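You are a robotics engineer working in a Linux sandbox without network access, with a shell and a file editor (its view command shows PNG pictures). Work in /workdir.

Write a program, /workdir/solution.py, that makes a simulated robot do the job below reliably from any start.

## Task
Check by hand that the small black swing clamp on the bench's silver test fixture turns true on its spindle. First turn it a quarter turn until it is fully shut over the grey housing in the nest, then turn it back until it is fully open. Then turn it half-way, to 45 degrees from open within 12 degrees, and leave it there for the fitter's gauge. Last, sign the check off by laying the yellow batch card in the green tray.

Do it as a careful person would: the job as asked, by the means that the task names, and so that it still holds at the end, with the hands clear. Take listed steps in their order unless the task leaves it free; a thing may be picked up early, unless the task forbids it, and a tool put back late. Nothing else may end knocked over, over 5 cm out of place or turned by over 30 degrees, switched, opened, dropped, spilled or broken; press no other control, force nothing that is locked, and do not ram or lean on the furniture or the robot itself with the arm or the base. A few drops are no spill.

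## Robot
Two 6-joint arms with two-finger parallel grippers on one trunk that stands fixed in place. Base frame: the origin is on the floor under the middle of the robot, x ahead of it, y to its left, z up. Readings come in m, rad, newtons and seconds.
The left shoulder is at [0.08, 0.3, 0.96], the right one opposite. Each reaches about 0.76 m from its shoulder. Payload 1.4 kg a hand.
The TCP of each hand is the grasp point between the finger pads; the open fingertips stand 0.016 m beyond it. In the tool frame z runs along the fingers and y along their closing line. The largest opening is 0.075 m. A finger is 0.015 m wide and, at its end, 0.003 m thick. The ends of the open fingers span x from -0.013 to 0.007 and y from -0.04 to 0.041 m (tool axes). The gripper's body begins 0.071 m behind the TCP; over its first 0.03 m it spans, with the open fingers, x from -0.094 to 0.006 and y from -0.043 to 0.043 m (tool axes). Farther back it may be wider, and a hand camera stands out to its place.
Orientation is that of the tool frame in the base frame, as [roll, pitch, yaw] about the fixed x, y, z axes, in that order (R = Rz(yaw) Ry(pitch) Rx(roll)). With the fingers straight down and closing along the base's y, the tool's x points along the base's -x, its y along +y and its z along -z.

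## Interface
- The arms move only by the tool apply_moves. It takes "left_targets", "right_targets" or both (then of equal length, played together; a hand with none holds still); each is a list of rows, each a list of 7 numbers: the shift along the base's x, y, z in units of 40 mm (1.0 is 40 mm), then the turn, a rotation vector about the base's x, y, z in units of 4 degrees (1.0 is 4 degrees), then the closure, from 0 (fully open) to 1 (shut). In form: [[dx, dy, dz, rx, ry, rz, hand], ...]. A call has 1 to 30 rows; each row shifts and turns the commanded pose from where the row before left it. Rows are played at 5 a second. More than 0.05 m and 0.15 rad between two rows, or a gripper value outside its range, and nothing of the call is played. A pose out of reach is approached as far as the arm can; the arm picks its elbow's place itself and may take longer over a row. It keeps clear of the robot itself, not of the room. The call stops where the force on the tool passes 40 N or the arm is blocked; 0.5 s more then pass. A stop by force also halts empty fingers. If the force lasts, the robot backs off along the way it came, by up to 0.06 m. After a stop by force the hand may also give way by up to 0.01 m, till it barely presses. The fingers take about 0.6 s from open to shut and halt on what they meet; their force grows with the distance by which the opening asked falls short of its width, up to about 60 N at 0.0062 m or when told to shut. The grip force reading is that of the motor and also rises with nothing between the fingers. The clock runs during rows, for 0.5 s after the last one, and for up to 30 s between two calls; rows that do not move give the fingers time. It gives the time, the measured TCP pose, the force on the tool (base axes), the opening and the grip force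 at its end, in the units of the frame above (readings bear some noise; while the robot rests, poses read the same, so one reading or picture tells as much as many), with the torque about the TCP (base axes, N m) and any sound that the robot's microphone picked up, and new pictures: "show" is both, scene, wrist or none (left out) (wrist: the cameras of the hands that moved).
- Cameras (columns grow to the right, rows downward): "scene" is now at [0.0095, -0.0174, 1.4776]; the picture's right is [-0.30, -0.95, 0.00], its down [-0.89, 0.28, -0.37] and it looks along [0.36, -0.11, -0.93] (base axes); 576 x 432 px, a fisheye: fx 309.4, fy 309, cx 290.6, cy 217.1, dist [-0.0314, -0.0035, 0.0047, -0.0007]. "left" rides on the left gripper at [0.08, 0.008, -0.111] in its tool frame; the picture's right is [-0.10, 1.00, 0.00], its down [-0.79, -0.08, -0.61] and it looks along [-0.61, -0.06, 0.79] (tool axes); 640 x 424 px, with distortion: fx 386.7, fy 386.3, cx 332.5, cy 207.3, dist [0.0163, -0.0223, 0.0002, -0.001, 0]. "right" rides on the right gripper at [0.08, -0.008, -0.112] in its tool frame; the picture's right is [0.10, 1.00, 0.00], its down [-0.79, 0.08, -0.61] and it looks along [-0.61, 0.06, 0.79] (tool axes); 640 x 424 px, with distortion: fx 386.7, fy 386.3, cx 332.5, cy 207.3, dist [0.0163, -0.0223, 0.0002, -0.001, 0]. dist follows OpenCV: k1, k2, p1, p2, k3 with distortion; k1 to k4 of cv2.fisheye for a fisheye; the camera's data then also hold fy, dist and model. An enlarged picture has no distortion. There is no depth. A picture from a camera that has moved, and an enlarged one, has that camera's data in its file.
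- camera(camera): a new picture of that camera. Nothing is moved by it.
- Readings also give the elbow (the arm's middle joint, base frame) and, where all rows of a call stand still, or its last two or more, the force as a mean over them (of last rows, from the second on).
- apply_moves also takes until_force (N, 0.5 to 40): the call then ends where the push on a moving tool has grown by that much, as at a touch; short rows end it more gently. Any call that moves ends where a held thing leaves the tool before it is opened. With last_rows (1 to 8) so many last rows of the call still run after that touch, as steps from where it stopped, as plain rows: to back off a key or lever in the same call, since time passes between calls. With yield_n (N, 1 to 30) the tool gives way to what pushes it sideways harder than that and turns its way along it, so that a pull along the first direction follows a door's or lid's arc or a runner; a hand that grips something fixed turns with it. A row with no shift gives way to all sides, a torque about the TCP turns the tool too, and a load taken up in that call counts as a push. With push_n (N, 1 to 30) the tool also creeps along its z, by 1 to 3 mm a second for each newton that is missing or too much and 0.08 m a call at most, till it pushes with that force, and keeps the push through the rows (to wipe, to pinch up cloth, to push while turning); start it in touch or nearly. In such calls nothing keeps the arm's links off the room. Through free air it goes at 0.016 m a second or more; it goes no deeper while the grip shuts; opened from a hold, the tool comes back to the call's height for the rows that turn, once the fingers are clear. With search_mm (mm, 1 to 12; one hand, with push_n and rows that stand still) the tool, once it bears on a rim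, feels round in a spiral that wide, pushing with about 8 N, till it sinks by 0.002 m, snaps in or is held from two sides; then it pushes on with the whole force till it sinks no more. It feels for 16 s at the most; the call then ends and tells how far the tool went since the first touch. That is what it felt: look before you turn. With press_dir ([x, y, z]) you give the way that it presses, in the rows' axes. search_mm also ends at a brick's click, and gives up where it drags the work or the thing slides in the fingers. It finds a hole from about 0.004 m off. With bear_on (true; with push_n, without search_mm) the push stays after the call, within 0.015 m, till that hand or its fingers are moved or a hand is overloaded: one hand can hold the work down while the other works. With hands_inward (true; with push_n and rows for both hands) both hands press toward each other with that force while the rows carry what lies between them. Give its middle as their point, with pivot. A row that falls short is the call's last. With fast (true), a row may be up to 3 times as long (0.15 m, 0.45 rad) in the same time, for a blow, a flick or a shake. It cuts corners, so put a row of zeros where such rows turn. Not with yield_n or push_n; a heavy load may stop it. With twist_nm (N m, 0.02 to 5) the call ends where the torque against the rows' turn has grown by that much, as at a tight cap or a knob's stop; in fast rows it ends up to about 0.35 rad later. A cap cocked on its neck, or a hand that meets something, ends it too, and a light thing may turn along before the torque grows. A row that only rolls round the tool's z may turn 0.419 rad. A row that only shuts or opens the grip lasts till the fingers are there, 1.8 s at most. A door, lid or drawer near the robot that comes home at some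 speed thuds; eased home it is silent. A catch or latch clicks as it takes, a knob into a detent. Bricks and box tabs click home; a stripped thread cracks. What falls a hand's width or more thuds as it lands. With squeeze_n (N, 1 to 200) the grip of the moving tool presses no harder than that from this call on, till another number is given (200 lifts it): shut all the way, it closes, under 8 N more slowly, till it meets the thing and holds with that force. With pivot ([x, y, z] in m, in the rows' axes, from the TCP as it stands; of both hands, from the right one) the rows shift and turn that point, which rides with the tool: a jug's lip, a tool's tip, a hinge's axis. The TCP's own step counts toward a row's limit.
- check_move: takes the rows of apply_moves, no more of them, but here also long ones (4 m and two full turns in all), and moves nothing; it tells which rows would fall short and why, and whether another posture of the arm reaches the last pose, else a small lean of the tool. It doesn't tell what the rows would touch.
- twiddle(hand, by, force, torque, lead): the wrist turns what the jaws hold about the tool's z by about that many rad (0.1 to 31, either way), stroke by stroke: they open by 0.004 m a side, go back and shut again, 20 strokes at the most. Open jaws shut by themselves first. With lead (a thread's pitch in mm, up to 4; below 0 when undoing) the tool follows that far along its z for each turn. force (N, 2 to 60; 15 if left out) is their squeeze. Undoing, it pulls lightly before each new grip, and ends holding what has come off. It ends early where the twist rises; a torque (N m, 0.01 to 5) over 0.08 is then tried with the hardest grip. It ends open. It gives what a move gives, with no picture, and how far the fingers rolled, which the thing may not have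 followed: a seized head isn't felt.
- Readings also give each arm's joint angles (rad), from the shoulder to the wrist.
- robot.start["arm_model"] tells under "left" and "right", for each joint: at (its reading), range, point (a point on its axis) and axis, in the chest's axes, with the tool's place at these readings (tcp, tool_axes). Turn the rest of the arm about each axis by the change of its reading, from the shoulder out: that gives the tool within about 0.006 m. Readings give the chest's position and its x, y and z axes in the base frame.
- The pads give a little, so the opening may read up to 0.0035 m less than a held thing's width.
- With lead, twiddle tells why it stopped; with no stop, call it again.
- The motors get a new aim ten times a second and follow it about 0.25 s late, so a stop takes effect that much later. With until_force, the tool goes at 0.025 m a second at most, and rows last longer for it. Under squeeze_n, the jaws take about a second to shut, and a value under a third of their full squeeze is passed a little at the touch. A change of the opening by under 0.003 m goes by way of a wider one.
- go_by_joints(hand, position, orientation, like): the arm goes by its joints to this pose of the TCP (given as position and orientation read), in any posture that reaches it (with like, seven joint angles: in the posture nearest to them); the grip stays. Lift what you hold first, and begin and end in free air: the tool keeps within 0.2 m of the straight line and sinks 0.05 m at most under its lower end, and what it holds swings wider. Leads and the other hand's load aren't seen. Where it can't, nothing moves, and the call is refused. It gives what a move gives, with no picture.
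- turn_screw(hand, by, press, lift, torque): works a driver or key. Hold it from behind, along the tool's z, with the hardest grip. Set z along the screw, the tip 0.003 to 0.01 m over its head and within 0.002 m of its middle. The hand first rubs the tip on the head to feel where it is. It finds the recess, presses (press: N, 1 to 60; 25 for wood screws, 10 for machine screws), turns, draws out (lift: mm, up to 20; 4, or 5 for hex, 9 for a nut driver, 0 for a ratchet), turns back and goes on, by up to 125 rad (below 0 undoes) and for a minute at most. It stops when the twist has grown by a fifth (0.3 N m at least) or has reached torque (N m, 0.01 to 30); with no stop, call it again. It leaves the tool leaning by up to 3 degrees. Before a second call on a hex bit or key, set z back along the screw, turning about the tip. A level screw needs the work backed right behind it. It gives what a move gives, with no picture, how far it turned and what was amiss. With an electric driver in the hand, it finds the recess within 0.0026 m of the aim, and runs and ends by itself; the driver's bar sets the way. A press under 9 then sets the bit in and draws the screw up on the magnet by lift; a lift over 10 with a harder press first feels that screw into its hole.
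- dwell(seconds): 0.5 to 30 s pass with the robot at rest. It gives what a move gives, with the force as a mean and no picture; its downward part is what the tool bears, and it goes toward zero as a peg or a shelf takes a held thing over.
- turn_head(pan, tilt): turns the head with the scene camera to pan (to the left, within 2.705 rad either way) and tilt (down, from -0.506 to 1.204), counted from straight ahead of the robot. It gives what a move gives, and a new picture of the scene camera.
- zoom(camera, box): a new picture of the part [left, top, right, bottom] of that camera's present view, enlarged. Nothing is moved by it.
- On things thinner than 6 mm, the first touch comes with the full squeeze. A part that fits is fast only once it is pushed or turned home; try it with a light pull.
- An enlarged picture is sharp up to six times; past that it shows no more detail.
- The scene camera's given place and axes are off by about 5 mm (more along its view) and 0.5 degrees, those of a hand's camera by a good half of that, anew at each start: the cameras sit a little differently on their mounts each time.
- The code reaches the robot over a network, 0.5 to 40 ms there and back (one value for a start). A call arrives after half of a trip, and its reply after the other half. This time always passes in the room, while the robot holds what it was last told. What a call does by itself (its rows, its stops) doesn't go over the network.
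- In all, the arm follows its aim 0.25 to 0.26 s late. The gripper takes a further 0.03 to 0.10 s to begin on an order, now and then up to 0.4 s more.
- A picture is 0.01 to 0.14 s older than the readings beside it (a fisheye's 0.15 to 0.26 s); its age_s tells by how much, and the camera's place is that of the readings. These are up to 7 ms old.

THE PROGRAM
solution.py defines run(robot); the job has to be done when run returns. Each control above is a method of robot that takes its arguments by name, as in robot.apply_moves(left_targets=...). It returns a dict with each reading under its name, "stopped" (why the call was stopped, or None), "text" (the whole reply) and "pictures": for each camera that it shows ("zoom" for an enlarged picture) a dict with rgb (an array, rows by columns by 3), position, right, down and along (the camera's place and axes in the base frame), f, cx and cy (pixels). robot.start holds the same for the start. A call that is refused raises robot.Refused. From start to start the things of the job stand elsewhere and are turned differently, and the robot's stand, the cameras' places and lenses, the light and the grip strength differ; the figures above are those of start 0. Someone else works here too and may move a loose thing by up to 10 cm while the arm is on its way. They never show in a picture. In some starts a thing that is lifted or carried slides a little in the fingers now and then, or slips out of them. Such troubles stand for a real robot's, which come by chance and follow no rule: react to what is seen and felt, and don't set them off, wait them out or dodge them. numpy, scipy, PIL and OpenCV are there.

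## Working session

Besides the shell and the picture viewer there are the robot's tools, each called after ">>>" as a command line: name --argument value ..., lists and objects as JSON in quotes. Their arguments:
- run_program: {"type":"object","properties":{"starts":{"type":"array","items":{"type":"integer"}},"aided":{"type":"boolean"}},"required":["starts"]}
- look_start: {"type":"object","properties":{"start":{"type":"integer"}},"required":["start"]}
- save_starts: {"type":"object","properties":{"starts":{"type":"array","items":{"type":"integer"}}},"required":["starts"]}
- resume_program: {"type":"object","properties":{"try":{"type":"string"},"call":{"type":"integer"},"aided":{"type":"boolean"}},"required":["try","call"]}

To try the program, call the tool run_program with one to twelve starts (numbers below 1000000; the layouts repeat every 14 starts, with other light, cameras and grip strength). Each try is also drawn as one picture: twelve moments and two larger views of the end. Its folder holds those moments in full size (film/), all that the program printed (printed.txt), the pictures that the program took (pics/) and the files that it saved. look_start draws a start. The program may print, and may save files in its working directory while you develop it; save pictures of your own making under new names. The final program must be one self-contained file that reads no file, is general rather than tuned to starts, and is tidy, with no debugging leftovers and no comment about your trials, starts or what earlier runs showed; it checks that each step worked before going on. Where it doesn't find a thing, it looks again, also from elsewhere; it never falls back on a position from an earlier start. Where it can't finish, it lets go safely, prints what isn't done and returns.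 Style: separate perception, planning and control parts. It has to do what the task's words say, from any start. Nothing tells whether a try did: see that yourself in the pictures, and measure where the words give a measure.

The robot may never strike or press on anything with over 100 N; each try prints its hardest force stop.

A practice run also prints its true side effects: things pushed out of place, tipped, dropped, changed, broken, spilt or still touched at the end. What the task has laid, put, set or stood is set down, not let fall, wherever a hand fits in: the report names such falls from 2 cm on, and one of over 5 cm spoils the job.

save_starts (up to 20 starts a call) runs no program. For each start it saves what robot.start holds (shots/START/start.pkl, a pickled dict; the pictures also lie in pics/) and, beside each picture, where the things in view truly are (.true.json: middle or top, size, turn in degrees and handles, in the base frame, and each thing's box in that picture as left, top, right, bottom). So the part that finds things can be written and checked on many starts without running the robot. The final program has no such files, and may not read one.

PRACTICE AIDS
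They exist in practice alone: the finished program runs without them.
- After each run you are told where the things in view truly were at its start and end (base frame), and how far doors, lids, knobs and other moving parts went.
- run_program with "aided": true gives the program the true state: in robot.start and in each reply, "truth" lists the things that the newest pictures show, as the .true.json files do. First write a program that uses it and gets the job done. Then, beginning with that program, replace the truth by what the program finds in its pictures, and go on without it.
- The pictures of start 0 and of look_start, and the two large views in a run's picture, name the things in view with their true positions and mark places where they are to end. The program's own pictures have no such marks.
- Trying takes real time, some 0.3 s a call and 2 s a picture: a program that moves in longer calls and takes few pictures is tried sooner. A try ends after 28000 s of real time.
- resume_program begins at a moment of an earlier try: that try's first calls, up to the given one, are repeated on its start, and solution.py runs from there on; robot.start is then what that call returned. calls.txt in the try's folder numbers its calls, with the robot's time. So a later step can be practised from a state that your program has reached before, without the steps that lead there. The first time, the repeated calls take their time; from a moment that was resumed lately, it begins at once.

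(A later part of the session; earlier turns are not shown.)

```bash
        return Pose(link.place(self.tool.p), link.R @ self.tool.R), np.array(points), np.array(axes)

    def solve(self, goal):
        """Joint angles for a pose, clear of the joints' ends and of a straight elbow; or None."""
        low, high = self.range[:, 0] + self.MARGIN, self.range[:, 1] - self.MARGIN
        low[self.ELBOW] = self.LEAST_BEND
        angles = self.NEUTRAL
        for _ in range(40):
            pose, points, axes = self.forward(angles)
            error = np.r_[goal.p - pose.p, 0.2 * cv2.Rodrigues(goal.R @ pose.R.T)[0].ravel()]
            if np.linalg.norm(error) < 3e-4:
                return angles
            jacobian = np.vstack([np.cross(axes, pose.p - points).T, 0.2 * axes.T])
            step = np.linalg.solve(jacobian.T @ jacobian + 1e-4 * np.eye(6), jacobian.T @ error)
            angles = np.clip(angles + step * min(1, 0.4 / abs(step).max()), low, high)
        return None

    def reaches(self, *poses):
        return all(self.solve(pose) is not None for pose in poses)

    def azimuth(self, point):
        return bearing(point - self.shoulder)


def rest_pose(kinematics, aside=50):
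    """Drawn in above the bench's level and swung outward, out of the head camera's way."""
    yaw = aside * np.sign(kinematics.shoulder[1])
    return Pose(kinematics.shoulder + spin(yaw) @ [0.27, 0, 0.13], tool_axes(yaw, 75))


# ---- The clamp --------------------------------------------------------------

Stroke = namedtuple("Stroke", "by_ends yaw start end")
GRIP_HEIGHT = 0.026         # of the TCP above the underside of the clamp's arm
MOST_SKEW = 18              # between the closing line and the tab held by its ends
MOST_ALIGNING = 14          # turn that closing on the tab's faces may give it


def grip_pose(post, heading, angle, yaw, by_ends):
    """The level hand on the tab of a clamp that points toward heading."""
    axes = tool_axes(yaw, 0)
    on_tab = spin(heading) @ [TAB_MIDDLE if by_ends else 0.004, 0, clamp_lift(angle) + GRIP_HEIGHT]
    return Pose(post + on_tab, axes).backed(0.002 * by_ends)


def yaw_limits(kinematics, post, open_heading):
    """The range of yaws with which the hand can hold the tab."""
    limits = []
    for way in (-1, 1):
        yaw = kinematics.azimuth(post)
        while kinematics.reaches(grip_pose(post, open_heading + HALF_WAY, HALF_WAY, yaw + way, way > 0)):
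            yaw += way
        limits.append(yaw)
    return limits


def plan_stroke(angle, goal, open_heading, limits):
    """The grip that takes the clamp nearest to the goal without letting go, or None."""
    low, high = limits
    strokes = []
    yaw = np.clip(open_heading + angle, low, high)
    if abs(yaw - open_heading - angle) <= MOST_ALIGNING:
        strokes.append(Stroke(False, yaw, yaw - open_heading,
                              np.clip(open_heading + goal, low, high) - open_heading))
    square = open_heading + 90
    skew = np.clip(square + max(angle, goal) - high, 0, MOST_SKEW)
    if square + angle - skew <= high + 3:
        strokes.append(Stroke(True, square + angle - skew, angle, min(goal, high + skew - square + 1)))
    return min(strokes, key=lambda stroke: abs(stroke.end - goal), default=None)


# ---- The card ---------------------------------------------------------------

OVERHANG = 0.038            # wanted, of the card's outermost corner
LEAST_INSET = 0.016         # planned, of the card's middle from the edge
PINCH_DIP, PINCH_OPENING = 25, 0.05
LAY_OPENING = 0.034


def overhang(card, edge):
    return -edge.local(card.place(CARD[0][1]))[:, 0].min()


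def inset(card, edge):
    return edge.local(card.p)[0]


def wanted_inset(card, edge):
    return max(overhang(card, edge) + inset(card, edge) - OVERHANG, LEAST_INSET)


def gap_to_tray(card, tray):
    rim, corners = rectangle(TRAY_SIZE)[:, :2], CARD[0][1]
    card_outside = outside_by(rim, tray.local(card.place(corners))[:, :2]).min()
    tray_outside = outside_by(corners[:, :2], card.local(tray.place(rectangle(TRAY_SIZE)))[:, :2]).min()
    return min(card_outside, tray_outside)


def pinch_pose(kinematics, card, edge):
    """The hand with its fingertips above and below the middle of what overhangs."""
    along = np.arange(-0.09, 0.09, 0.001)
    line = edge.place(np.c_[np.full(len(along), -0.013), along + edge.local(card.p)[1], 0 * along])
    chord = line[outside_by(CARD[0][1][:, :2], card.local(line)[:, :2]) < 0]
    if not len(chord):
        return None
    outward = np.sign(kinematics.shoulder[1])
    axes = tool_axes(edge.heading - 5 * outward, PINCH_DIP, 90 * outward)
    tips = chord.mean(0) + edge.R[:, 0] * 0.006 + axes[:, 0] * 0.002
    return Pose(tips, axes).backed(TIP)


def can_pinch(kinematics, card, tray, edge):
    if not -0.012 < inset(card, edge) - wanted_inset(card, edge) < 0.006 or gap_to_tray(card, tray) < 0.008:
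        return False
    pose = pinch_pose(kinematics, card, edge)
    return pose is not None and kinematics.reaches(pose, pose.shifted([-0.04, 0, 0]), pose.shifted(0.1 * UP))


def plan_slide(kinematics, card, tray, edge):
    """The next straight shift of the card toward a place where this arm can pinch it, or None."""
    outward = edge.R[:, 0] * (wanted_inset(card, edge) - inset(card, edge))
    least_gap = min(gap_to_tray(card, tray) - 0.002, 0.015)

    def free(*corners):
        return all(gap_to_tray(card.shifted(a + (b - a) * t), tray) > least_gap
                   for a, b in zip(corners, corners[1:]) for t in np.linspace(0, 1, 12))

    for aside in sorted(np.arange(-0.30, 0.301, 0.02), key=abs):
        sideways = edge.R[:, 1] * aside
        shift = outward + sideways
        if gap_to_tray(card.shifted(shift), tray) > 0.02 and can_pinch(kinematics, card.shifted(shift), tray, edge):
            if free(0 * shift, shift):
                return shift
            if free(0 * shift, sideways, shift):
                return sideways
    return None


def press_pose(kinematics, point, shift):
    """The steepest hand that can press on the point and slide it by the shift: its dip and pose."""
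    for dip in range(75, 44, -5):
        pose = Pose(point, tool_axes(kinematics.azimuth(point + shift / 2), dip)).backed(TIP)
        if kinematics.reaches(pose.shifted(0.05 * UP), pose.shifted(-0.01 * UP), pose.shifted(shift),
                              pose.shifted(shift + 0.07 * UP)):
            return dip, pose
    return 0, None


def hand_hull(opening):
    """Points on the outside of the fingers, the gripper's body and the camera, in the tool frame."""
    sections = ((TIP, -0.013, 0.003), (0.0, -0.022, 0.006), (-0.02, -0.035, 0.011),
                (-0.045, -0.06, 0.02), (-0.071, -0.094, 0.028))
    fingers = [(x, side * (opening / 2 + thickness), z)
               for z, back, thickness in sections for x in (back, 0.007) for side in (-1, 1)]
    body = [(x, y, z) for x in (-0.094, 0.006) for y in (-0.045, 0.045) for z in (-0.071, -0.101, -0.13)]
    camera = [(x, y, z) for x in (0.066, 0.094) for y in (-0.022, 0.022) for z in (-0.126, -0.098)]
    return np.array(fingers + body + camera)


def lay_dip(height):
    """The hand steepens as it sinks into the tray, to keep clear of the rim."""
    return np.interp(height, (0.005, 0.055), (60, PINCH_DIP))


def lay_path(spot, yaw, roll, first_height):
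    """Poses and openings that let the lower fingertip down onto a spot of the tray's floor."""
    path = []
    for step, height in enumerate(np.linspace(first_height, 0.005, 7)):
        axes, opening = tool_axes(yaw, lay_dip(height), roll), LAY_OPENING * min(step / 4, 1)
        lower_tip = [0, -np.sign(axes[2, 1]) * opening / 2, TIP]
        path.append((Pose(spot + UP * height - axes @ lower_tip, axes), opening))
    return path


def plan_lay(kinematics, held, tray):
    """The way of laying the card (its corners in the tool frame) with the most room, or None."""
    roll = 90 * np.sign(kinematics.shoulder[1])
    heights = np.arange(0.01, 0.08, 0.001)
    touching = heights[np.argmin(abs(heights - (held[:, 2].max() - TIP) * np.sin(np.radians(lay_dip(heights)))))]
    spots = tray.place([(x, y, TRAY_FLOOR) for x in np.arange(-0.11, 0.111, 0.005)
                        for y in np.arange(-0.08, 0.081, 0.005)])
    azimuth, options = kinematics.azimuth(tray.p), []
    for yaw in azimuth + np.arange(-80, 81, 8):
        path = lay_path(np.zeros(3), yaw, roll, touching)
        laid = (held - [0, 0, TIP]) @ tool_axes(yaw, 0, roll).T
        laid = np.vstack([laid + spin(yaw) @ [ahead, 0, 0] for ahead in (0, 0.012)])
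        room = tray_margin(spots[:, None] + laid, tray).min(1)
        hand = np.vstack([pose.place(hand_hull(opening)) for pose, opening in path])
        above_rim = hand[:, 2] + TRAY_FLOOR - TRAY_HEIGHT
        low = above_rim < 0.03
        clear = np.maximum(tray_margin(spots[:, None] + hand[low], tray), 1.5 * above_rim[low])
        room = np.minimum(np.minimum(room, clear.min(1)), 0.03) + 0.05 * room
        options.append((room.max() - 4e-5 * abs(yaw - azimuth), yaw, spots[room.argmax()]))
    for room, yaw, spot in sorted(options, key=lambda option: -option[0]):
        path = lay_path(spot, yaw, roll, touching)
        first, last = path[0][0], path[-1][0]
        if room > -0.01 and kinematics.reaches(first.shifted(0.06 * UP), first, last, last.backed(0.08)):
            return path
    return None


EOF
cat > p5_ctl.py <<'EOF'
# =============================================================================
# Control
# =============================================================================


class Setback(Exception):
    """Something was not as expected; the step may be tried afresh."""


class Arm:
    """One soft arm: keeps track of the commanded pose, which the measured one trails."""

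    def __init__(self, robot, side):
        self.robot, self.side = robot, side
        self.kinematics = Kinematics(robot.start, side)
        self.camera = HandCamera(robot, self)
        self.read(robot.start)
        self.command, self.opening = self.pose, min(self.width, JAW_SPAN)

    def read(self, reply):
        axes = Rotation.from_euler("xyz", reply[self.side + "_orientation"]).as_matrix()
        self.pose = Pose(np.array(reply[self.side + "_position"]), axes)
        self.angles = np.array(reply[self.side + "_joint angles"])[self.kinematics.joints]
        self.width = reply[self.side + "_width"]
        self.torque = np.array(reply[self.side + "_wrist_torque"])

    def follow(self, path, step=0.03, turn=7.0, rest=1, **options):
        """Command (pose, opening) pairs in rows of at most this step and turn, then rest."""
        rows = []
        for pose, opening in path:
            shift, twist = pose.p - self.command.p, np.degrees(turn_between(self.command.R, pose.R))
            count = int(np.ceil(max(np.linalg.norm(shift) / step, np.linalg.norm(twist) / turn, 1)))
            for width in np.linspace(self.opening, opening, count + 1)[1:]:
                rows.append([*(shift / 0.04 / count), *(twist / 4 / count), np.clip(1 - width / JAW_SPAN, 0, 1)])
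            self.command, self.opening = pose, opening
        rows = np.array(rows + [[0] * 6 + rows[-1][6:]] * rest)
        for chunk in np.array_split(rows, -(-len(rows) // 30)):
            reply = self.robot.apply_moves(**{self.side + "_targets": chunk.tolist()}, **options)
            self.read(reply)
            if reply["stopped"]:
                self.command = self.pose
                raise Setback(f"the {self.side} arm was stopped: {reply['stopped']}")

    def move(self, *poses, **options):
        self.follow([(pose, self.opening) for pose in poses], **options)

    def shift(self, by, **options):
        self.move(self.command.shifted(by), **options)

    def set_jaws(self, opening, squeeze=None):
        options = {"squeeze_n": squeeze} if squeeze else {}
        self.follow([(self.command, opening)], rest=4, **options)

    def travel(self, goal, opening=None, step=0.03):
        """Go through free air with the joints turning evenly."""
        angles = self.kinematics.solve(goal)
        if angles is None:
            raise Setback(f"a pose is out of the {self.side} arm's reach")
        count = int(abs(angles - self.angles).max() / 0.06) + 2
        poses = [self.kinematics.forward(a)[0] for a in np.linspace(self.angles, angles, count)[1:-1]]
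        self.follow([(pose, self.opening if opening is None else opening) for pose in poses + [goal]], step)

    def reach(self, goal, tolerance=0.002, tries=4, step=0.008):
        """Bring the measured pose to the goal, leading the command by what the arm trails."""
        for _ in range(tries):
            self.move(Pose(self.command.p + goal.p - self.pose.p, goal.R @ self.pose.R.T @ self.command.R),
                      step=step, turn=3.5)
            if np.linalg.norm(goal.p - self.pose.p) < tolerance:
                break
        return np.linalg.norm(goal.p - self.pose.p)

    def rest(self):
        """Rise clear of the bench and draw aside."""
        goal = rest_pose(self.kinematics)
        if np.linalg.norm(goal.p - self.pose.p) > 0.03:
            if self.pose.p[2] < goal.p[2] - 0.06:
                self.move(Pose(np.r_[self.command.p[:2], goal.p[2] - 0.04], self.command.R), step=0.02)
            self.travel(goal)


class ClampHand:
    """Turns the clamp in strokes, and checks each with the head camera."""

    STANDOFF, SQUEEZE = 0.085, 40
    STOP_TORQUE = 0.7

    def __init__(self, eyes, arm, open_clamp):
        self.eyes, self.arm, self.open_clamp = eyes, arm, open_clamp
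        self.angle, self.post = OPEN, open_clamp.p
        self.limits = None

    def standoff(self, yaw, distance=STANDOFF):
        return grip_pose(self.post, yaw, self.angle, yaw, False).backed(distance).shifted(0.008 * UP)

    def circle_to(self, yaw, opening, distance=STANDOFF):
        start = bearing(self.arm.command.R[:, 2])
        yaws = np.linspace(start, yaw, int(abs(yaw - start) / 5) + 2)[1:]
        self.arm.follow([(self.standoff(y, distance), opening) for y in yaws])

    def sight(self, span):
        """Locate the post with the hand's camera."""
        expected = Pose(self.post, spin(self.angle) @ self.open_clamp.R)
        for _ in range(2):
            seen = self.arm.camera.find(clamp_model(self.angle), expected, span, least=0.55)
            if seen and abs(wrap(seen.heading - expected.heading)) < 15:
                self.post = seen.p
                return
        raise Setback("the hand's camera does not see the clamp")

    def come_near(self):
        yaw = self.arm.kinematics.azimuth(self.post)
        self.arm.travel(self.standoff(yaw, 0.11).shifted(0.015 * UP), 0.066)
        self.sight(120)
        self.arm.move(self.standoff(yaw))
        self.sight(60)
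        self.limits = yaw_limits(self.arm.kinematics, self.post, self.open_clamp.heading)

    def take_hold(self, stroke):
        arm = self.arm

        def grip():
            return grip_pose(self.post, self.open_clamp.heading + self.angle, self.angle,
                             stroke.yaw, stroke.by_ends)

        self.circle_to(stroke.yaw, 0.066 if stroke.by_ends else 0.04)
        arm.move(grip().backed(0.065), step=0.008)
        self.sight(60)
        arm.reach(grip().backed(0.048), tries=2)
        self.sight(30)
        arm.reach(grip().backed(0.03))
        if arm.reach(grip(), tolerance=0.003, tries=2) > 0.007:
            raise Setback("the hand does not get to the clamp's tab")
        arm.set_jaws(0, self.SQUEEZE)
        self.check_hold(stroke)

    def check_hold(self, stroke):
        if abs(self.arm.width - (TAB_LENGTH if stroke.by_ends else TAB_THICKNESS)) > 0.006:
            raise Setback("the clamp's tab is not in the fingers")

    def swing(self, start, end):
        """Carry the tab round the spindle, which sinks as it shuts."""
        hand = self.arm.command
        angles = np.linspace(start, end, int(abs(end - start) / 2.5) + 2)[1:]
        self.arm.move(*(hand.swung(self.post, a - start).shifted(UP * (clamp_lift(a) - clamp_lift(start)))
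                        for a in angles), rest=2)

    def turn_home(self, stroke):
        """Turn on in small steps until the stop is felt; True if it was."""
        way = 1 if stroke.end > HALF_WAY else -1
        angle = way * max(way * stroke.end - 6, way * stroke.start)
        self.swing(stroke.start, angle)
        while way * (angle - stroke.end) < 16:
            self.swing(angle, angle + 2 * way)
            angle += 2 * way
            if -way * self.arm.torque[2] > self.STOP_TORQUE and way * (angle - stroke.end) > -1:
                return True
        return False

    def let_go(self, opening):
        """Open and back off, rising, since the arm droops as it draws in."""
        self.arm.set_jaws(opening)
        hand = self.arm.command
        distance = max(self.STANDOFF - (self.post - hand.p) @ hand.R[:, 2], 0.02)
        self.arm.move(hand.backed(0.008).shifted(0.012 * UP), hand.backed(distance).shifted(0.016 * UP), step=0.008)

    def inspect(self):
        """Swing the hand out of the head camera's way and read the clamp's angle."""
        side = -np.sign(self.arm.kinematics.shoulder[1])
        for aside, distance in ((38, 0.1), (45, 0.16)):
            self.circle_to(self.arm.kinematics.azimuth(self.post) + side * aside, self.arm.opening, distance)
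            angle = self.eyes.clamp_angle(self.open_clamp)
            if angle is not None:
                return angle
        raise Unfinished("the clamp's angle cannot be seen")

    def turn_to(self, goal):
        for _ in range(6):
            stroke = plan_stroke(self.angle, goal, self.open_clamp.heading, self.limits)
            if stroke is None:
                break
            at_stop = False
            try:
                self.take_hold(stroke)
                if goal != HALF_WAY and abs(stroke.end - goal) < 1:
                    at_stop = self.turn_home(stroke)
                else:
                    self.swing(stroke.start, stroke.end)
            except Setback as setback:
                print("Trying again:", setback)
            self.let_go(0.066 if stroke.by_ends else 0.04)
            self.angle = self.inspect()
            if abs(self.angle - goal) < 5 and (at_stop or goal == HALF_WAY):
                print(f"The clamp stands at {self.angle:.0f} degrees from open.")
                return
        raise Unfinished(f"the clamp did not get to {goal:.0f} degrees")


class CardHands:
    """Slides the card over the bench's edge, pinches it there and lays it in the tray."""

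    PRESS, SQUEEZE = 0.007, 20

    def __init__(self, eyes, arms):
        self.eyes, self.arms = eyes, arms

    def sight(self, arm, expected, span, within):
        seen = arm.camera.find(CARD, expected, span, least=0.4)
        if not seen or np.linalg.norm(seen.p - expected.p) > within:
            raise Setback("the card is not where it was")
        return seen

    def press(self, arm, goal):
        """Lower the shut fingers until they stall on the card, then a little more."""
        arm.reach(goal.shifted(0.005 * UP), tries=1)
        for _ in range(8):
            before = arm.pose.p[2]
            arm.shift(-0.004 * UP)
            if before - arm.pose.p[2] < 0.0015 and arm.pose.p[2] < goal.p[2] + 0.006:
                arm.shift(-(self.PRESS - 0.003) * UP)
                return
        raise Setback("the fingers did not meet the card")

    def drag(self, arm, shift):
        """Move the pressing fingers by a shift, then take the strain out of the arm."""
        goal = arm.pose.p + shift * (1 + 0.002 / np.linalg.norm(shift))
        for _ in range(16):
            left = (goal - arm.pose.p) * [1, 1, 0]
            distance = np.linalg.norm(left)
            if left @ shift < 0.002 * np.linalg.norm(shift) or np.linalg.norm(arm.command.p - arm.pose.p) > 0.07:
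                break
            arm.shift(left * min(1, 0.04 / distance), step=0.006)
        arm.shift((arm.pose.p - arm.command.p) * [1, 1, 0], step=0.006)

    def slide(self, pincher, survey):
        card, tray, edge = survey
        shift = plan_slide(pincher.kinematics, card, tray, edge)
        if shift is None:
            raise Unfinished("there is no free way for the card to the bench's edge")
        point = card.p + edge.R[:, 0] * np.clip(0.034 - wanted_inset(card, edge), 0, 0.018)
        plans = [(*press_pose(arm.kinematics, point, shift), arm) for arm in self.arms]
        _, pose, arm = max(plans, key=lambda plan: plan[0] - 12 * (plan[2] is pincher and plan[0] > 0))
        if pose is None:
            raise Unfinished("the card is out of reach")
        on_card = card.local(point)
        arm.travel(pose.shifted(0.11 * UP), 0)
        arm.move(pose.shifted(0.05 * UP), step=0.015, squeeze_n=self.SQUEEZE)
        try:
            seen = self.sight(arm, card, 90, 0.045)
            arm.reach(pose.shifted(seen.place(on_card) - point + 0.018 * UP), tries=1)
            seen = self.sight(arm, seen, 30, 0.01)
            self.press(arm, pose.shifted(seen.place(on_card) - point))
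            pinned = self.eyes.card_near(card)
            if pinned and np.linalg.norm(pinned.p - card.p) > 0.004:
                raise Setback("the card has been moved")
            self.drag(arm, shift if pinned else 0.6 * shift)
        finally:
            arm.shift(0.06 * UP, step=0.01)

    def pinch(self, arm, survey):
        """Pinch the overhang and lift the card."""
        card, _, edge = survey
        pose = pinch_pose(arm.kinematics, card, edge)
        on_card, outward = card.local(pose.p), -edge.R[:, 0]
        clear = outward * (overhang(card, edge) - 0.002)
        arm.travel(pose.shifted(clear + 0.11 * UP), PINCH_OPENING)
        arm.move(pose.shifted(clear + 0.055 * UP), step=0.015)
        seen = card

        def grip():
            return Pose(seen.p + spin(seen.heading) @ on_card, pose.R)

        try:
            seen = self.sight(arm, seen, 90, 0.045)
            arm.reach(grip().shifted(clear), tolerance=0.004, tries=2)
            seen = self.sight(arm, seen, 40, 0.015)
            still = self.eyes.card_near(card)
            if not still or np.linalg.norm(still.p - card.p) > 0.004:
                raise Setback("the card has been moved")
            arm.reach(grip().shifted(0.012 * outward), tries=2)
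            seen = self.sight(arm, seen, 20, 0.01)
            arm.reach(grip())
        except Setback:
            arm.move(Pose(np.r_[(pose.p + clear)[:2], arm.command.p[2]], pose.R), step=0.008)
            raise
        arm.set_jaws(0, self.SQUEEZE)
        lifted = arm.command.shifted(0.065 * UP - 0.02 * outward)
        arm.move(lifted, lifted.shifted(0.03 * UP - 0.05 * outward), step=0.008)

    def held_corners(self, arm):
        """The card as the head camera sees it in the fingers, and its corners in the tool frame."""
        for _ in range(2):
            card = self.eyes.held_card(arm.pose)
            if card:
                return card, arm.pose.local(card.place(CARD[0][1])) * [1, 0, 1]
        raise Setback("the card is not in the fingers")

    def lay(self, arm, tray):
        for _ in range(4):
            _, held = self.held_corners(arm)
            self.eyes.look()
            tray = self.eyes.tray(tray) or tray
            path = plan_lay(arm.kinematics, held, tray)
            if path is None:
                raise Unfinished("the card does not fit into the tray from here")
            above = path[0][0].shifted(0.055 * UP)
            if np.linalg.norm(above.p - arm.pose.p) < 0.015 and np.linalg.norm(turn_between(above.R, arm.pose.R)) < 0.2:
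                break
            if above.p[2] > arm.command.p[2] + 0.005:
                arm.shift(UP * (above.p[2] - arm.command.p[2]), step=0.01)
            arm.move(above, step=0.015, turn=4)
        arm.reach(path[0][0], tries=2)
        lead = arm.command.p - arm.pose.p
        arm.follow([(pose.shifted(lead), opening) for pose, opening in path[1:]], step=0.004, turn=2.5)
        arm.reach(path[-1][0], tolerance=0.003, tries=1)
        hand = arm.command
        away = hand.shifted(-0.012 * spin(bearing(hand.R[:, 2]))[:, 0] + 0.006 * UP)
        arm.move(away, away.backed(0.03), step=0.004)
        arm.move(away.backed(0.08), step=0.01)

    def put_in_tray(self):
        for _ in range(12):
            for arm in self.arms:
                arm.rest()
            survey = self.eyes.survey()
            if not survey.card or not survey.tray:
                raise Unfinished("the card or the tray cannot be found")
            if lies_in(survey.card, survey.tray):
                print("The card lies in the tray.")
                return
            if not survey.edge:
                raise Unfinished("the card does not lie flat by the bench's edge")
            arm = min(self.arms, key=lambda arm: np.linalg.norm(arm.kinematics.shoulder - survey.tray.p))
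            try:
                if can_pinch(arm.kinematics, *survey):
                    self.pinch(arm, survey)
                    self.lay(arm, survey.tray)
                else:
                    self.slide(arm, survey)
            except Setback as setback:
                print("Trying again:", setback)
        raise Unfinished("the card did not get into the tray")


# =============================================================================
# The job
# =============================================================================


def check_clamp(eyes, arms, to_do):
    open_clamp = eyes.find_clamp()
    if open_clamp is None:
        raise Unfinished("the clamp cannot be found")
    arm = min(arms, key=lambda arm: np.linalg.norm(arm.kinematics.shoulder - open_clamp.p))
    hand = ClampHand(eyes, arm, open_clamp)
    hand.come_near()
    for goal in (SHUT, OPEN, HALF_WAY):
        hand.turn_to(goal)
        to_do.pop(0)


def run(robot):
    to_do = ["shut the clamp", "open the clamp", "set the clamp half-way", "lay the card in the tray"]
    eyes, arms = Eyes(robot), [Arm(robot, side) for side in ("left", "right")]
    try:
        for arm in arms:
            arm.rest()
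        eyes.survey()
        check_clamp(eyes, arms, to_do)
        CardHands(eyes, arms).put_in_tray()
        print("Done.")
    except (Unfinished, Setback, robot.Refused) as trouble:
        print(f"Stopped, as {trouble}. Not done: {', '.join(to_do)}.")
EOF
cat > dbg.py <<'EOF'


# ---- development wrapper
import time as _time
_MODE = "@MODE@"
class _Spy:
    def __init__(s, robot):
        s._r=robot; s.start=robot.start; s.Refused=robot.Refused
    def __getattr__(s, name):
        f=getattr(s._r,name)
        def g(**kw):
            r=f(**kw)
            if name=='apply_moves':
                import sys
                fr=sys._getframe(1); names=[]
                arm=fr.f_locals.get('self')
                while fr and len(names)<5: names.append(fr.f_code.co_name); fr=fr.f_back
                names=[n for n in names if n not in('follow','move','shift','put_in_tray','run','_run','check_clamp')]
                side=arm.side; p=np.array(r[side+'_position']); R=Rotation.from_euler('xyz',r[side+'_orientation']).as_matrix()
                tr={t['name']:t for t in r.get('truth',[])}; ex=''
                if 'test fixture clamp' in tr and p[0]>.6: ex+=' ang %.1f'%tr['test fixture clamp']['now']
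                elif 'batch card' in tr: ex+=' card %s %s %s'%tuple(tr['batch card'].get(k) for k in('centre','yaw','tilt'))
                print('M %.0f'%r['t'],side[0],'<'.join(names[:2]),np.round(p,3).tolist(),'yaw%.0f'%bearing(R[:,2]),'e',np.round((p-arm.command.p)*1e3).astype(int).tolist(),'F',np.round(r[side+'_contact_force']).astype(int).tolist(),'Tz',r[side+'_wrist_torque'][2],'w',r[side+'_width'],r.get('heard',''),r['stopped'] or '',ex)
            return r
        return g
def _fmt(v):
    if isinstance(v,Pose): return '(%.3f %.3f %.3f h%.1f t%.1f)'%(*v.p,v.heading,v.tilt)
    if isinstance(v,(tuple,list)): return '['+' '.join(map(_fmt,v))+']'
    if isinstance(v,np.ndarray): return str(np.round(v,3).tolist())
    if isinstance(v,float): return '%.3f'%v
    return str(v)
_q=[]
_fit=fit
def fit(*a,**k):
    m=_fit(*a,**k); _q.append(round(float(m.quality),2)); return m
def _wrap(owner,name,post=lambda v,a:v):
    f=owner[name] if isinstance(owner,dict) else getattr(owner,name)
    def g(*a,**k):
        _q.clear(); t=_time.process_time(); v=f(*a,**k); print('V',name,_fmt(post(v,a)),'q',_q[-4:],'cpu%.1f'%(_time.process_time()-t)); return v
    if isinstance(owner,dict): owner[name]=g
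    else: setattr(owner,name,g)
for _n in('survey','card_near','held_card','find_clamp','clamp_angle'): _wrap(Eyes,_n)
_wrap(HandCamera,'find',lambda v,a:(v,np.round(np.median(a[0].offsets,0)*1e3,1) if a[0].offsets else None))
for _n in('yaw_limits','plan_stroke','plan_slide'): _wrap(globals(),_n)
_wrap(globals(),'plan_lay',lambda v,a:(v and (v[0][0].p,bearing(v[0][0].R[:,2])),a[1][:,[0,2]],a[2]))
if _MODE=='card':
    def check_clamp(*a): pass
if _MODE=='clamp':
    CardHands.put_in_tray=lambda s:None
_run=run
def run(robot): _run(_Spy(robot))
EOF
cat > mk.sh <<'EOF'
#!/bin/bash
cd /workdir/dev
cat p1_head.py p2_see.py p3_eyes.py p4_plan.py p5_ctl.py > /workdir/solution.py
[ -n "$1" ] && sed "s/@MODE@/$1/" dbg.py >> /workdir/solution.py
python3 -m py_compile /workdir/solution.py
EOF
sed -i "s/('p1_head','p2_see')/('p1_head','p2_see','p3_eyes','p4_plan','p5_ctl')/" dv.py
python3 t8.py | cut -d' ' -f1,9- | sed -E 's/np.float64//g; s/tray[^|]*//' | cut -c1-110; ./mk.sh clamp
```

```text
[[-1.0, -1.0]] [[0.0, 0.0, 1.0], [-1.0, 0.0, 0.0], [-0.0, -1.0, 0.0]]
0 edge ((0.321), (0.0)) | 0.68 [ 1.8  1.8 -3.7] | 0.57 [3.1 2.9 1.6]
1 6.] 1 edge ((0.3172), (2.3)) | 0.65 [ 2.4  1.8 -3.8] | 0.63 [0.2 1.1 0.2]
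2 0 edge ((0.3209), (0.0)) | 0.67 [-2.3 -1.5  0.3] | 0.54 [ 1.1 -4.3 -0.3]
3  -0.] -0 edge ((0.3203), (-0.8)) | 0.67 [-0.9 -1.2  4.1] | 0.64 [ 0.4 -0.1  0.6]
4  3.] -0 edge ((0.3212), (0.0)) | 0.68 [-3.4  2.2 -2.8] | 0.61 [-0.4 -5.6 -2.2]
5 -0.] -0 edge ((0.3214), (0.0)) | 0.59 [ 4.4 -0.  -3.7] | 0.57 [ 1.9 -2.4  1.9]
6 -0 edge ((0.319), (1.5)) | 0.67 [0.5 2.4 1.6] | 0.60 [-0.9 -2.   1. ]
7 edge ((0.3241), (-0.8)) | 0.66 [-0.3 -2.4  0.1] | 0.60 [ 6.6  0.5 -3.1]
8 -1 edge ((0.3225), (-1.5)) | 0.68 [ 1.1 -5.8 -1.6] | 0.60 [ 1.4  0.8 -2.2]
9 3.] 0 edge ((0.3222), (0.0)) | 0.68 [ 4.8 -5.7 -2.4] | 0.61 [-1.3  2.   3.1]
10 edge ((0.3212), (0.0)) | 0.67 [-0.3 -1.1  0.3] | 0.63 [ 5.3  0.1 -3.8]
11 -0 edge ((0.3209), (0.0)) | 0.66 [ 3.1 -2.8 -2.7] | 0.62 [0.3 2.3 3.9]
12 edge ((0.3214), (0.0)) | 0.64 [ 3.7 -1.7  2.7] | 0.56 [-3.4 -2.9  0.9]
13 -0 edge ((0.3213), (0.8)) | 0.66 [ 2.  -0.5 -2.8] | 0.59 [ 3.5  0.7 -2.2]
14 3.] -0 edge ((0.3213), (-0.8)) | 0.67 [ 2.   2.5 -0.5] | 0.55 [ 3.1  0.6 -2.1]
15 0 edge ((0.3228), (-0.8)) | 0.66 [-2.5 -0.8  0.3] | 0.59 [-2.9  2.2  1.4]
16 -13.] 1 edge ((0.3186), (-0.8)) | 0.67 [-3.1 -0.7  0.7] | 0.54 [ 4.5 -6.9 -3.4]
17 -0 edge ((0.3206), (-0.8)) | 0.68 [-1.   3.3 -0.6] | 0.65 [-0.6 -0.5 -3.8]
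18 -0 edge ((0.3233), (-0.8)) | 0.66 [ 1.6 -2.  -3.5] | 0.60 [-0.2 -3.7 -2.3]
19 7.] -0 edge ((0.3207), (0.0)) | 0.63 [ 3.7 -0.6 -3.3] | 0.29 [ 1.4  4.9 -1.9]
[
```

>>> run_program --starts '[3]' --aided true

```text
start 3: the program ran to its end; ended at 196 s after 129 calls; force stops 0; side effects: none; picture: runs/011_start3/film.png
truly, at the start (base frame, m): test fixture clamp middle [0.738, 0.137, 1.064], turned to 0.0 degrees (shut 90.0, open 0.0); batch card middle [0.418, -0.078, 0.88], turned -68.0 degrees; green pass tray middle [0.478, -0.313, 0.902], turned 100.0 degrees; terminal block middle [0.65, 0.201, 0.893], turned -87.0 degrees; terminal block middle [0.645, 0.111, 0.893], turned -114.0 degrees; top drawer middle [0.552, -0.555, 0.676], slid to 0.0 (shut 0.0, open 0.42); terminal block middle [0.669, -0.31, 0.905], turned -87.0 degrees; switch housing middle [0.682, -0.331, 0.896], turned -87.0 degrees; switch housing middle [0.648, 0.45, 0.892], turned -87.0 degrees; switch housing middle [0.682, -0.187, 0.896], turned -90.0 degrees; terminal block middle [0.67, -0.165, 0.905], turned -90.0 degrees
truly, at the end (base frame, m): test fixture clamp middle [0.748, 0.141, 1.06], turned to 43.3 degrees (shut 90.0, open 0.0); batch card middle [0.418, -0.078, 0.88], turned -68.0 degrees; green pass tray middle [0.478, -0.313, 0.902], turned 100.0 degrees; test fixture clamp spindle middle [0.738, 0.152, 1.041], slid to 0.0038 (shut 0.0, open 0.008); terminal block middle [0.792, 0.182, 1.04], turned -90.0 degrees; test fixture clamp pad middle [0.768, 0.12, 1.048], slid to -0.0 (shut 0.0, open 0.003); test fixture tilting table middle [0.793, 0.163, 1.01], turned to 0.0 degrees (shut 0.0, open 65.0); switch housing middle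 [0.804, 0.161, 1.031], turned -90.0 degrees; terminal block middle [0.65, 0.201, 0.893], turned -87.0 degrees; terminal block middle [0.645, 0.111, 0.893], turned -114.0 degrees; switch housing middle [0.648, 0.45, 0.892], turned -87.0 degrees; press ram middle [0.784, 0.573, 1.074], slid to -0.0 (shut -0.001, open 0.052); air valve middle [1.015, 0.068, 0.953], turned to 90.0 degrees (shut 0.0, open 90.0); terminal block middle [0.67, -0.165, 0.905], turned -90.0 degrees; press lever middle [0.779, 0.618, 1.196], turned to -0.0 degrees (shut 0.0, open 70.0)
truly, parts that move: test fixture clamp turns from 90 (shut) to 0 (open) degrees: 0 at the start, 0 to 90 on the way, 43.3 at the end; top drawer slides from 0 (shut) to 420 (open) mm: 0 at the start, 0 to 0 on the way, 0 at the end; press ram slides from -1 (shut) to 52 (open) mm: -0 at the start, -0 to -0 on the way, -0 at the end; press lever turns from 0 (shut) to 70 (open) degrees: -0 at the start, -0 to -0 on the way, -0 at the end; test fixture clamp spindle slides from 0 (shut) to 8 (open) mm: 0 at the start, 0 to 8 on the way, 3.8 at the end; test fixture tilting table turns from 0 (shut) to 65 (open) degrees: 0 at the start, 0 to 0 on the way, 0 at the end; test fixture clamp pad slides from 0 (shut) to 3 (open) mm: -0 at the start, -0 to 1.2 on the way, -0 at the end; air valve turns from 0 (shut) to 90 (open) degrees: 90 at the start, 90 to 90 on the way, 90 at the end
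    ang 42.9
V find [(0.740 0.140 1.060 h-47.1 t4.9) None] q [0.47, 0.9, 0.9] cpu0.4
M 166 l reach<take_hold [0.723, 0.159, 1.093] yaw-45 e [-3, 0, 5] F [-3, 2, 0] Tz -0.06 w 0.0398    ang 42.9
M 167 l reach<take_hold [0.744, 0.138, 1.092] yaw-45 e [-2, 1, 5] F [-18, 2, -3] Tz -0.02 w 0.0398    ang 42.9
M 170 l set_jaws<take_hold [0.744, 0.136, 1.092] yaw-46 e [-2, -2, 5] F [7, -1, 3] Tz 0.08 w 0.0077    ang 43.3
M 171 l swing<turn_to [0.744, 0.136, 1.092] yaw-46 e [-2, -2, 5] F [7, 0, 3] Tz 0.13 w 0.0077    ang 43.2
M 173 l set_jaws<let_go [0.743, 0.135, 1.094] yaw-46 e [-3, -2, 6] F [-3, 0, -1] Tz -0.05 w 0.0396    ang 43.2
M 176 l let_go<turn_to [0.685, 0.2, 1.095] yaw-46 e [2, -2, -10] F [9, 0, 1] Tz 0.05 w 0.0396    ang 43.2
M 177 l circle_to<inspect [0.677, 0.212, 1.108] yaw-51 e [-3, -3, 8] F [-2, -1, 1] Tz 0.08 w 0.0396    ang 43.2
V clamp_angle 43.191 q [0.69, 0.33, 0.25, 0.83] cpu0.6
V plan_stroke [False -45.780 44.156 44.156] q [] cpu0.0
M 179 l circle_to<take_hold [0.686, 0.199, 1.086] yaw-46 e [3, 1, -14] F [6, 1, 1] Tz -0.03 w 0.0396    ang 43.2
M 180 l take_hold<turn_to [0.694, 0.185, 1.098] yaw-46 e [-3, 1, 6] F [-6, 0, -1] Tz -0.06 w 0.0396    ang 43.2
V find [(0.741 0.141 1.061 h-45.9 t4.2) None] q [0.45, 0.97, 0.43] cpu0.3
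M 182 l reach<take_hold [0.71, 0.172, 1.093] yaw-46 e [-3, 0, 6] F [-9, 2, -1] Tz -0.05 w 0.0396    ang 43.2
V find [(0.740 0.140 1.060 h-46.8 t5.1) None] q [0.49, 0.9, 0.9] cpu0.3
M 184 l reach<take_hold [0.723, 0.159, 1.092] yaw-46 e [-2, 1, 6] F [-10, 0, -1] Tz -0.02 w 0.0396    ang 43.2
M 185 l reach<take_hold [0.744, 0.138, 1.088] yaw-46 e [-2, 1, 2] F [-12, 2, -3] Tz -0.02 w 0.0396    ang 43.2
M 186 l reach<take_hold [0.743, 0.137, 1.095] yaw-46 e [-2, 1, 4] F [-8, 1, -2] Tz -0.01 w 0.0396    ang 43.2
M 189 l set_jaws<take_hold [0.742, 0.136, 1.095] yaw-46 e [-3, 0, 4] F [1, 1, 1] Tz 0.07 w 0.0077    ang 43.3
M 190 l swing<turn_to [0.742, 0.136, 1.095] yaw-46 e [-3, 0, 4] F [0, 0, 1] Tz 0.11 w 0.0077    ang 43.3
M 192 l set_jaws<let_go [0.743, 0.137, 1.094] yaw-46 e [-2, 0, 3] F [-3, 0, 1] Tz -0.07 w 0.0396    ang 43.3
M 195 l let_go<turn_to [0.683, 0.199, 1.098] yaw-45 e [2, -2, -9] F [7, -1, 1] Tz 0.05 w 0.0396    ang 43.3
M 196 l circle_to<inspect [0.678, 0.212, 1.106] yaw-51 e [-2, -3, 5] F [-11, -1, -3] Tz 0.07 w 0.0396    ang 43.3
V clamp_angle 43.280 q [0.75, 0.34, 0.25, 0.83] cpu0.5
Stopped, as the clamp did not get to 0 degrees. Not done: open the clamp, set the clamp half-way, lay the card in the tray.
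```

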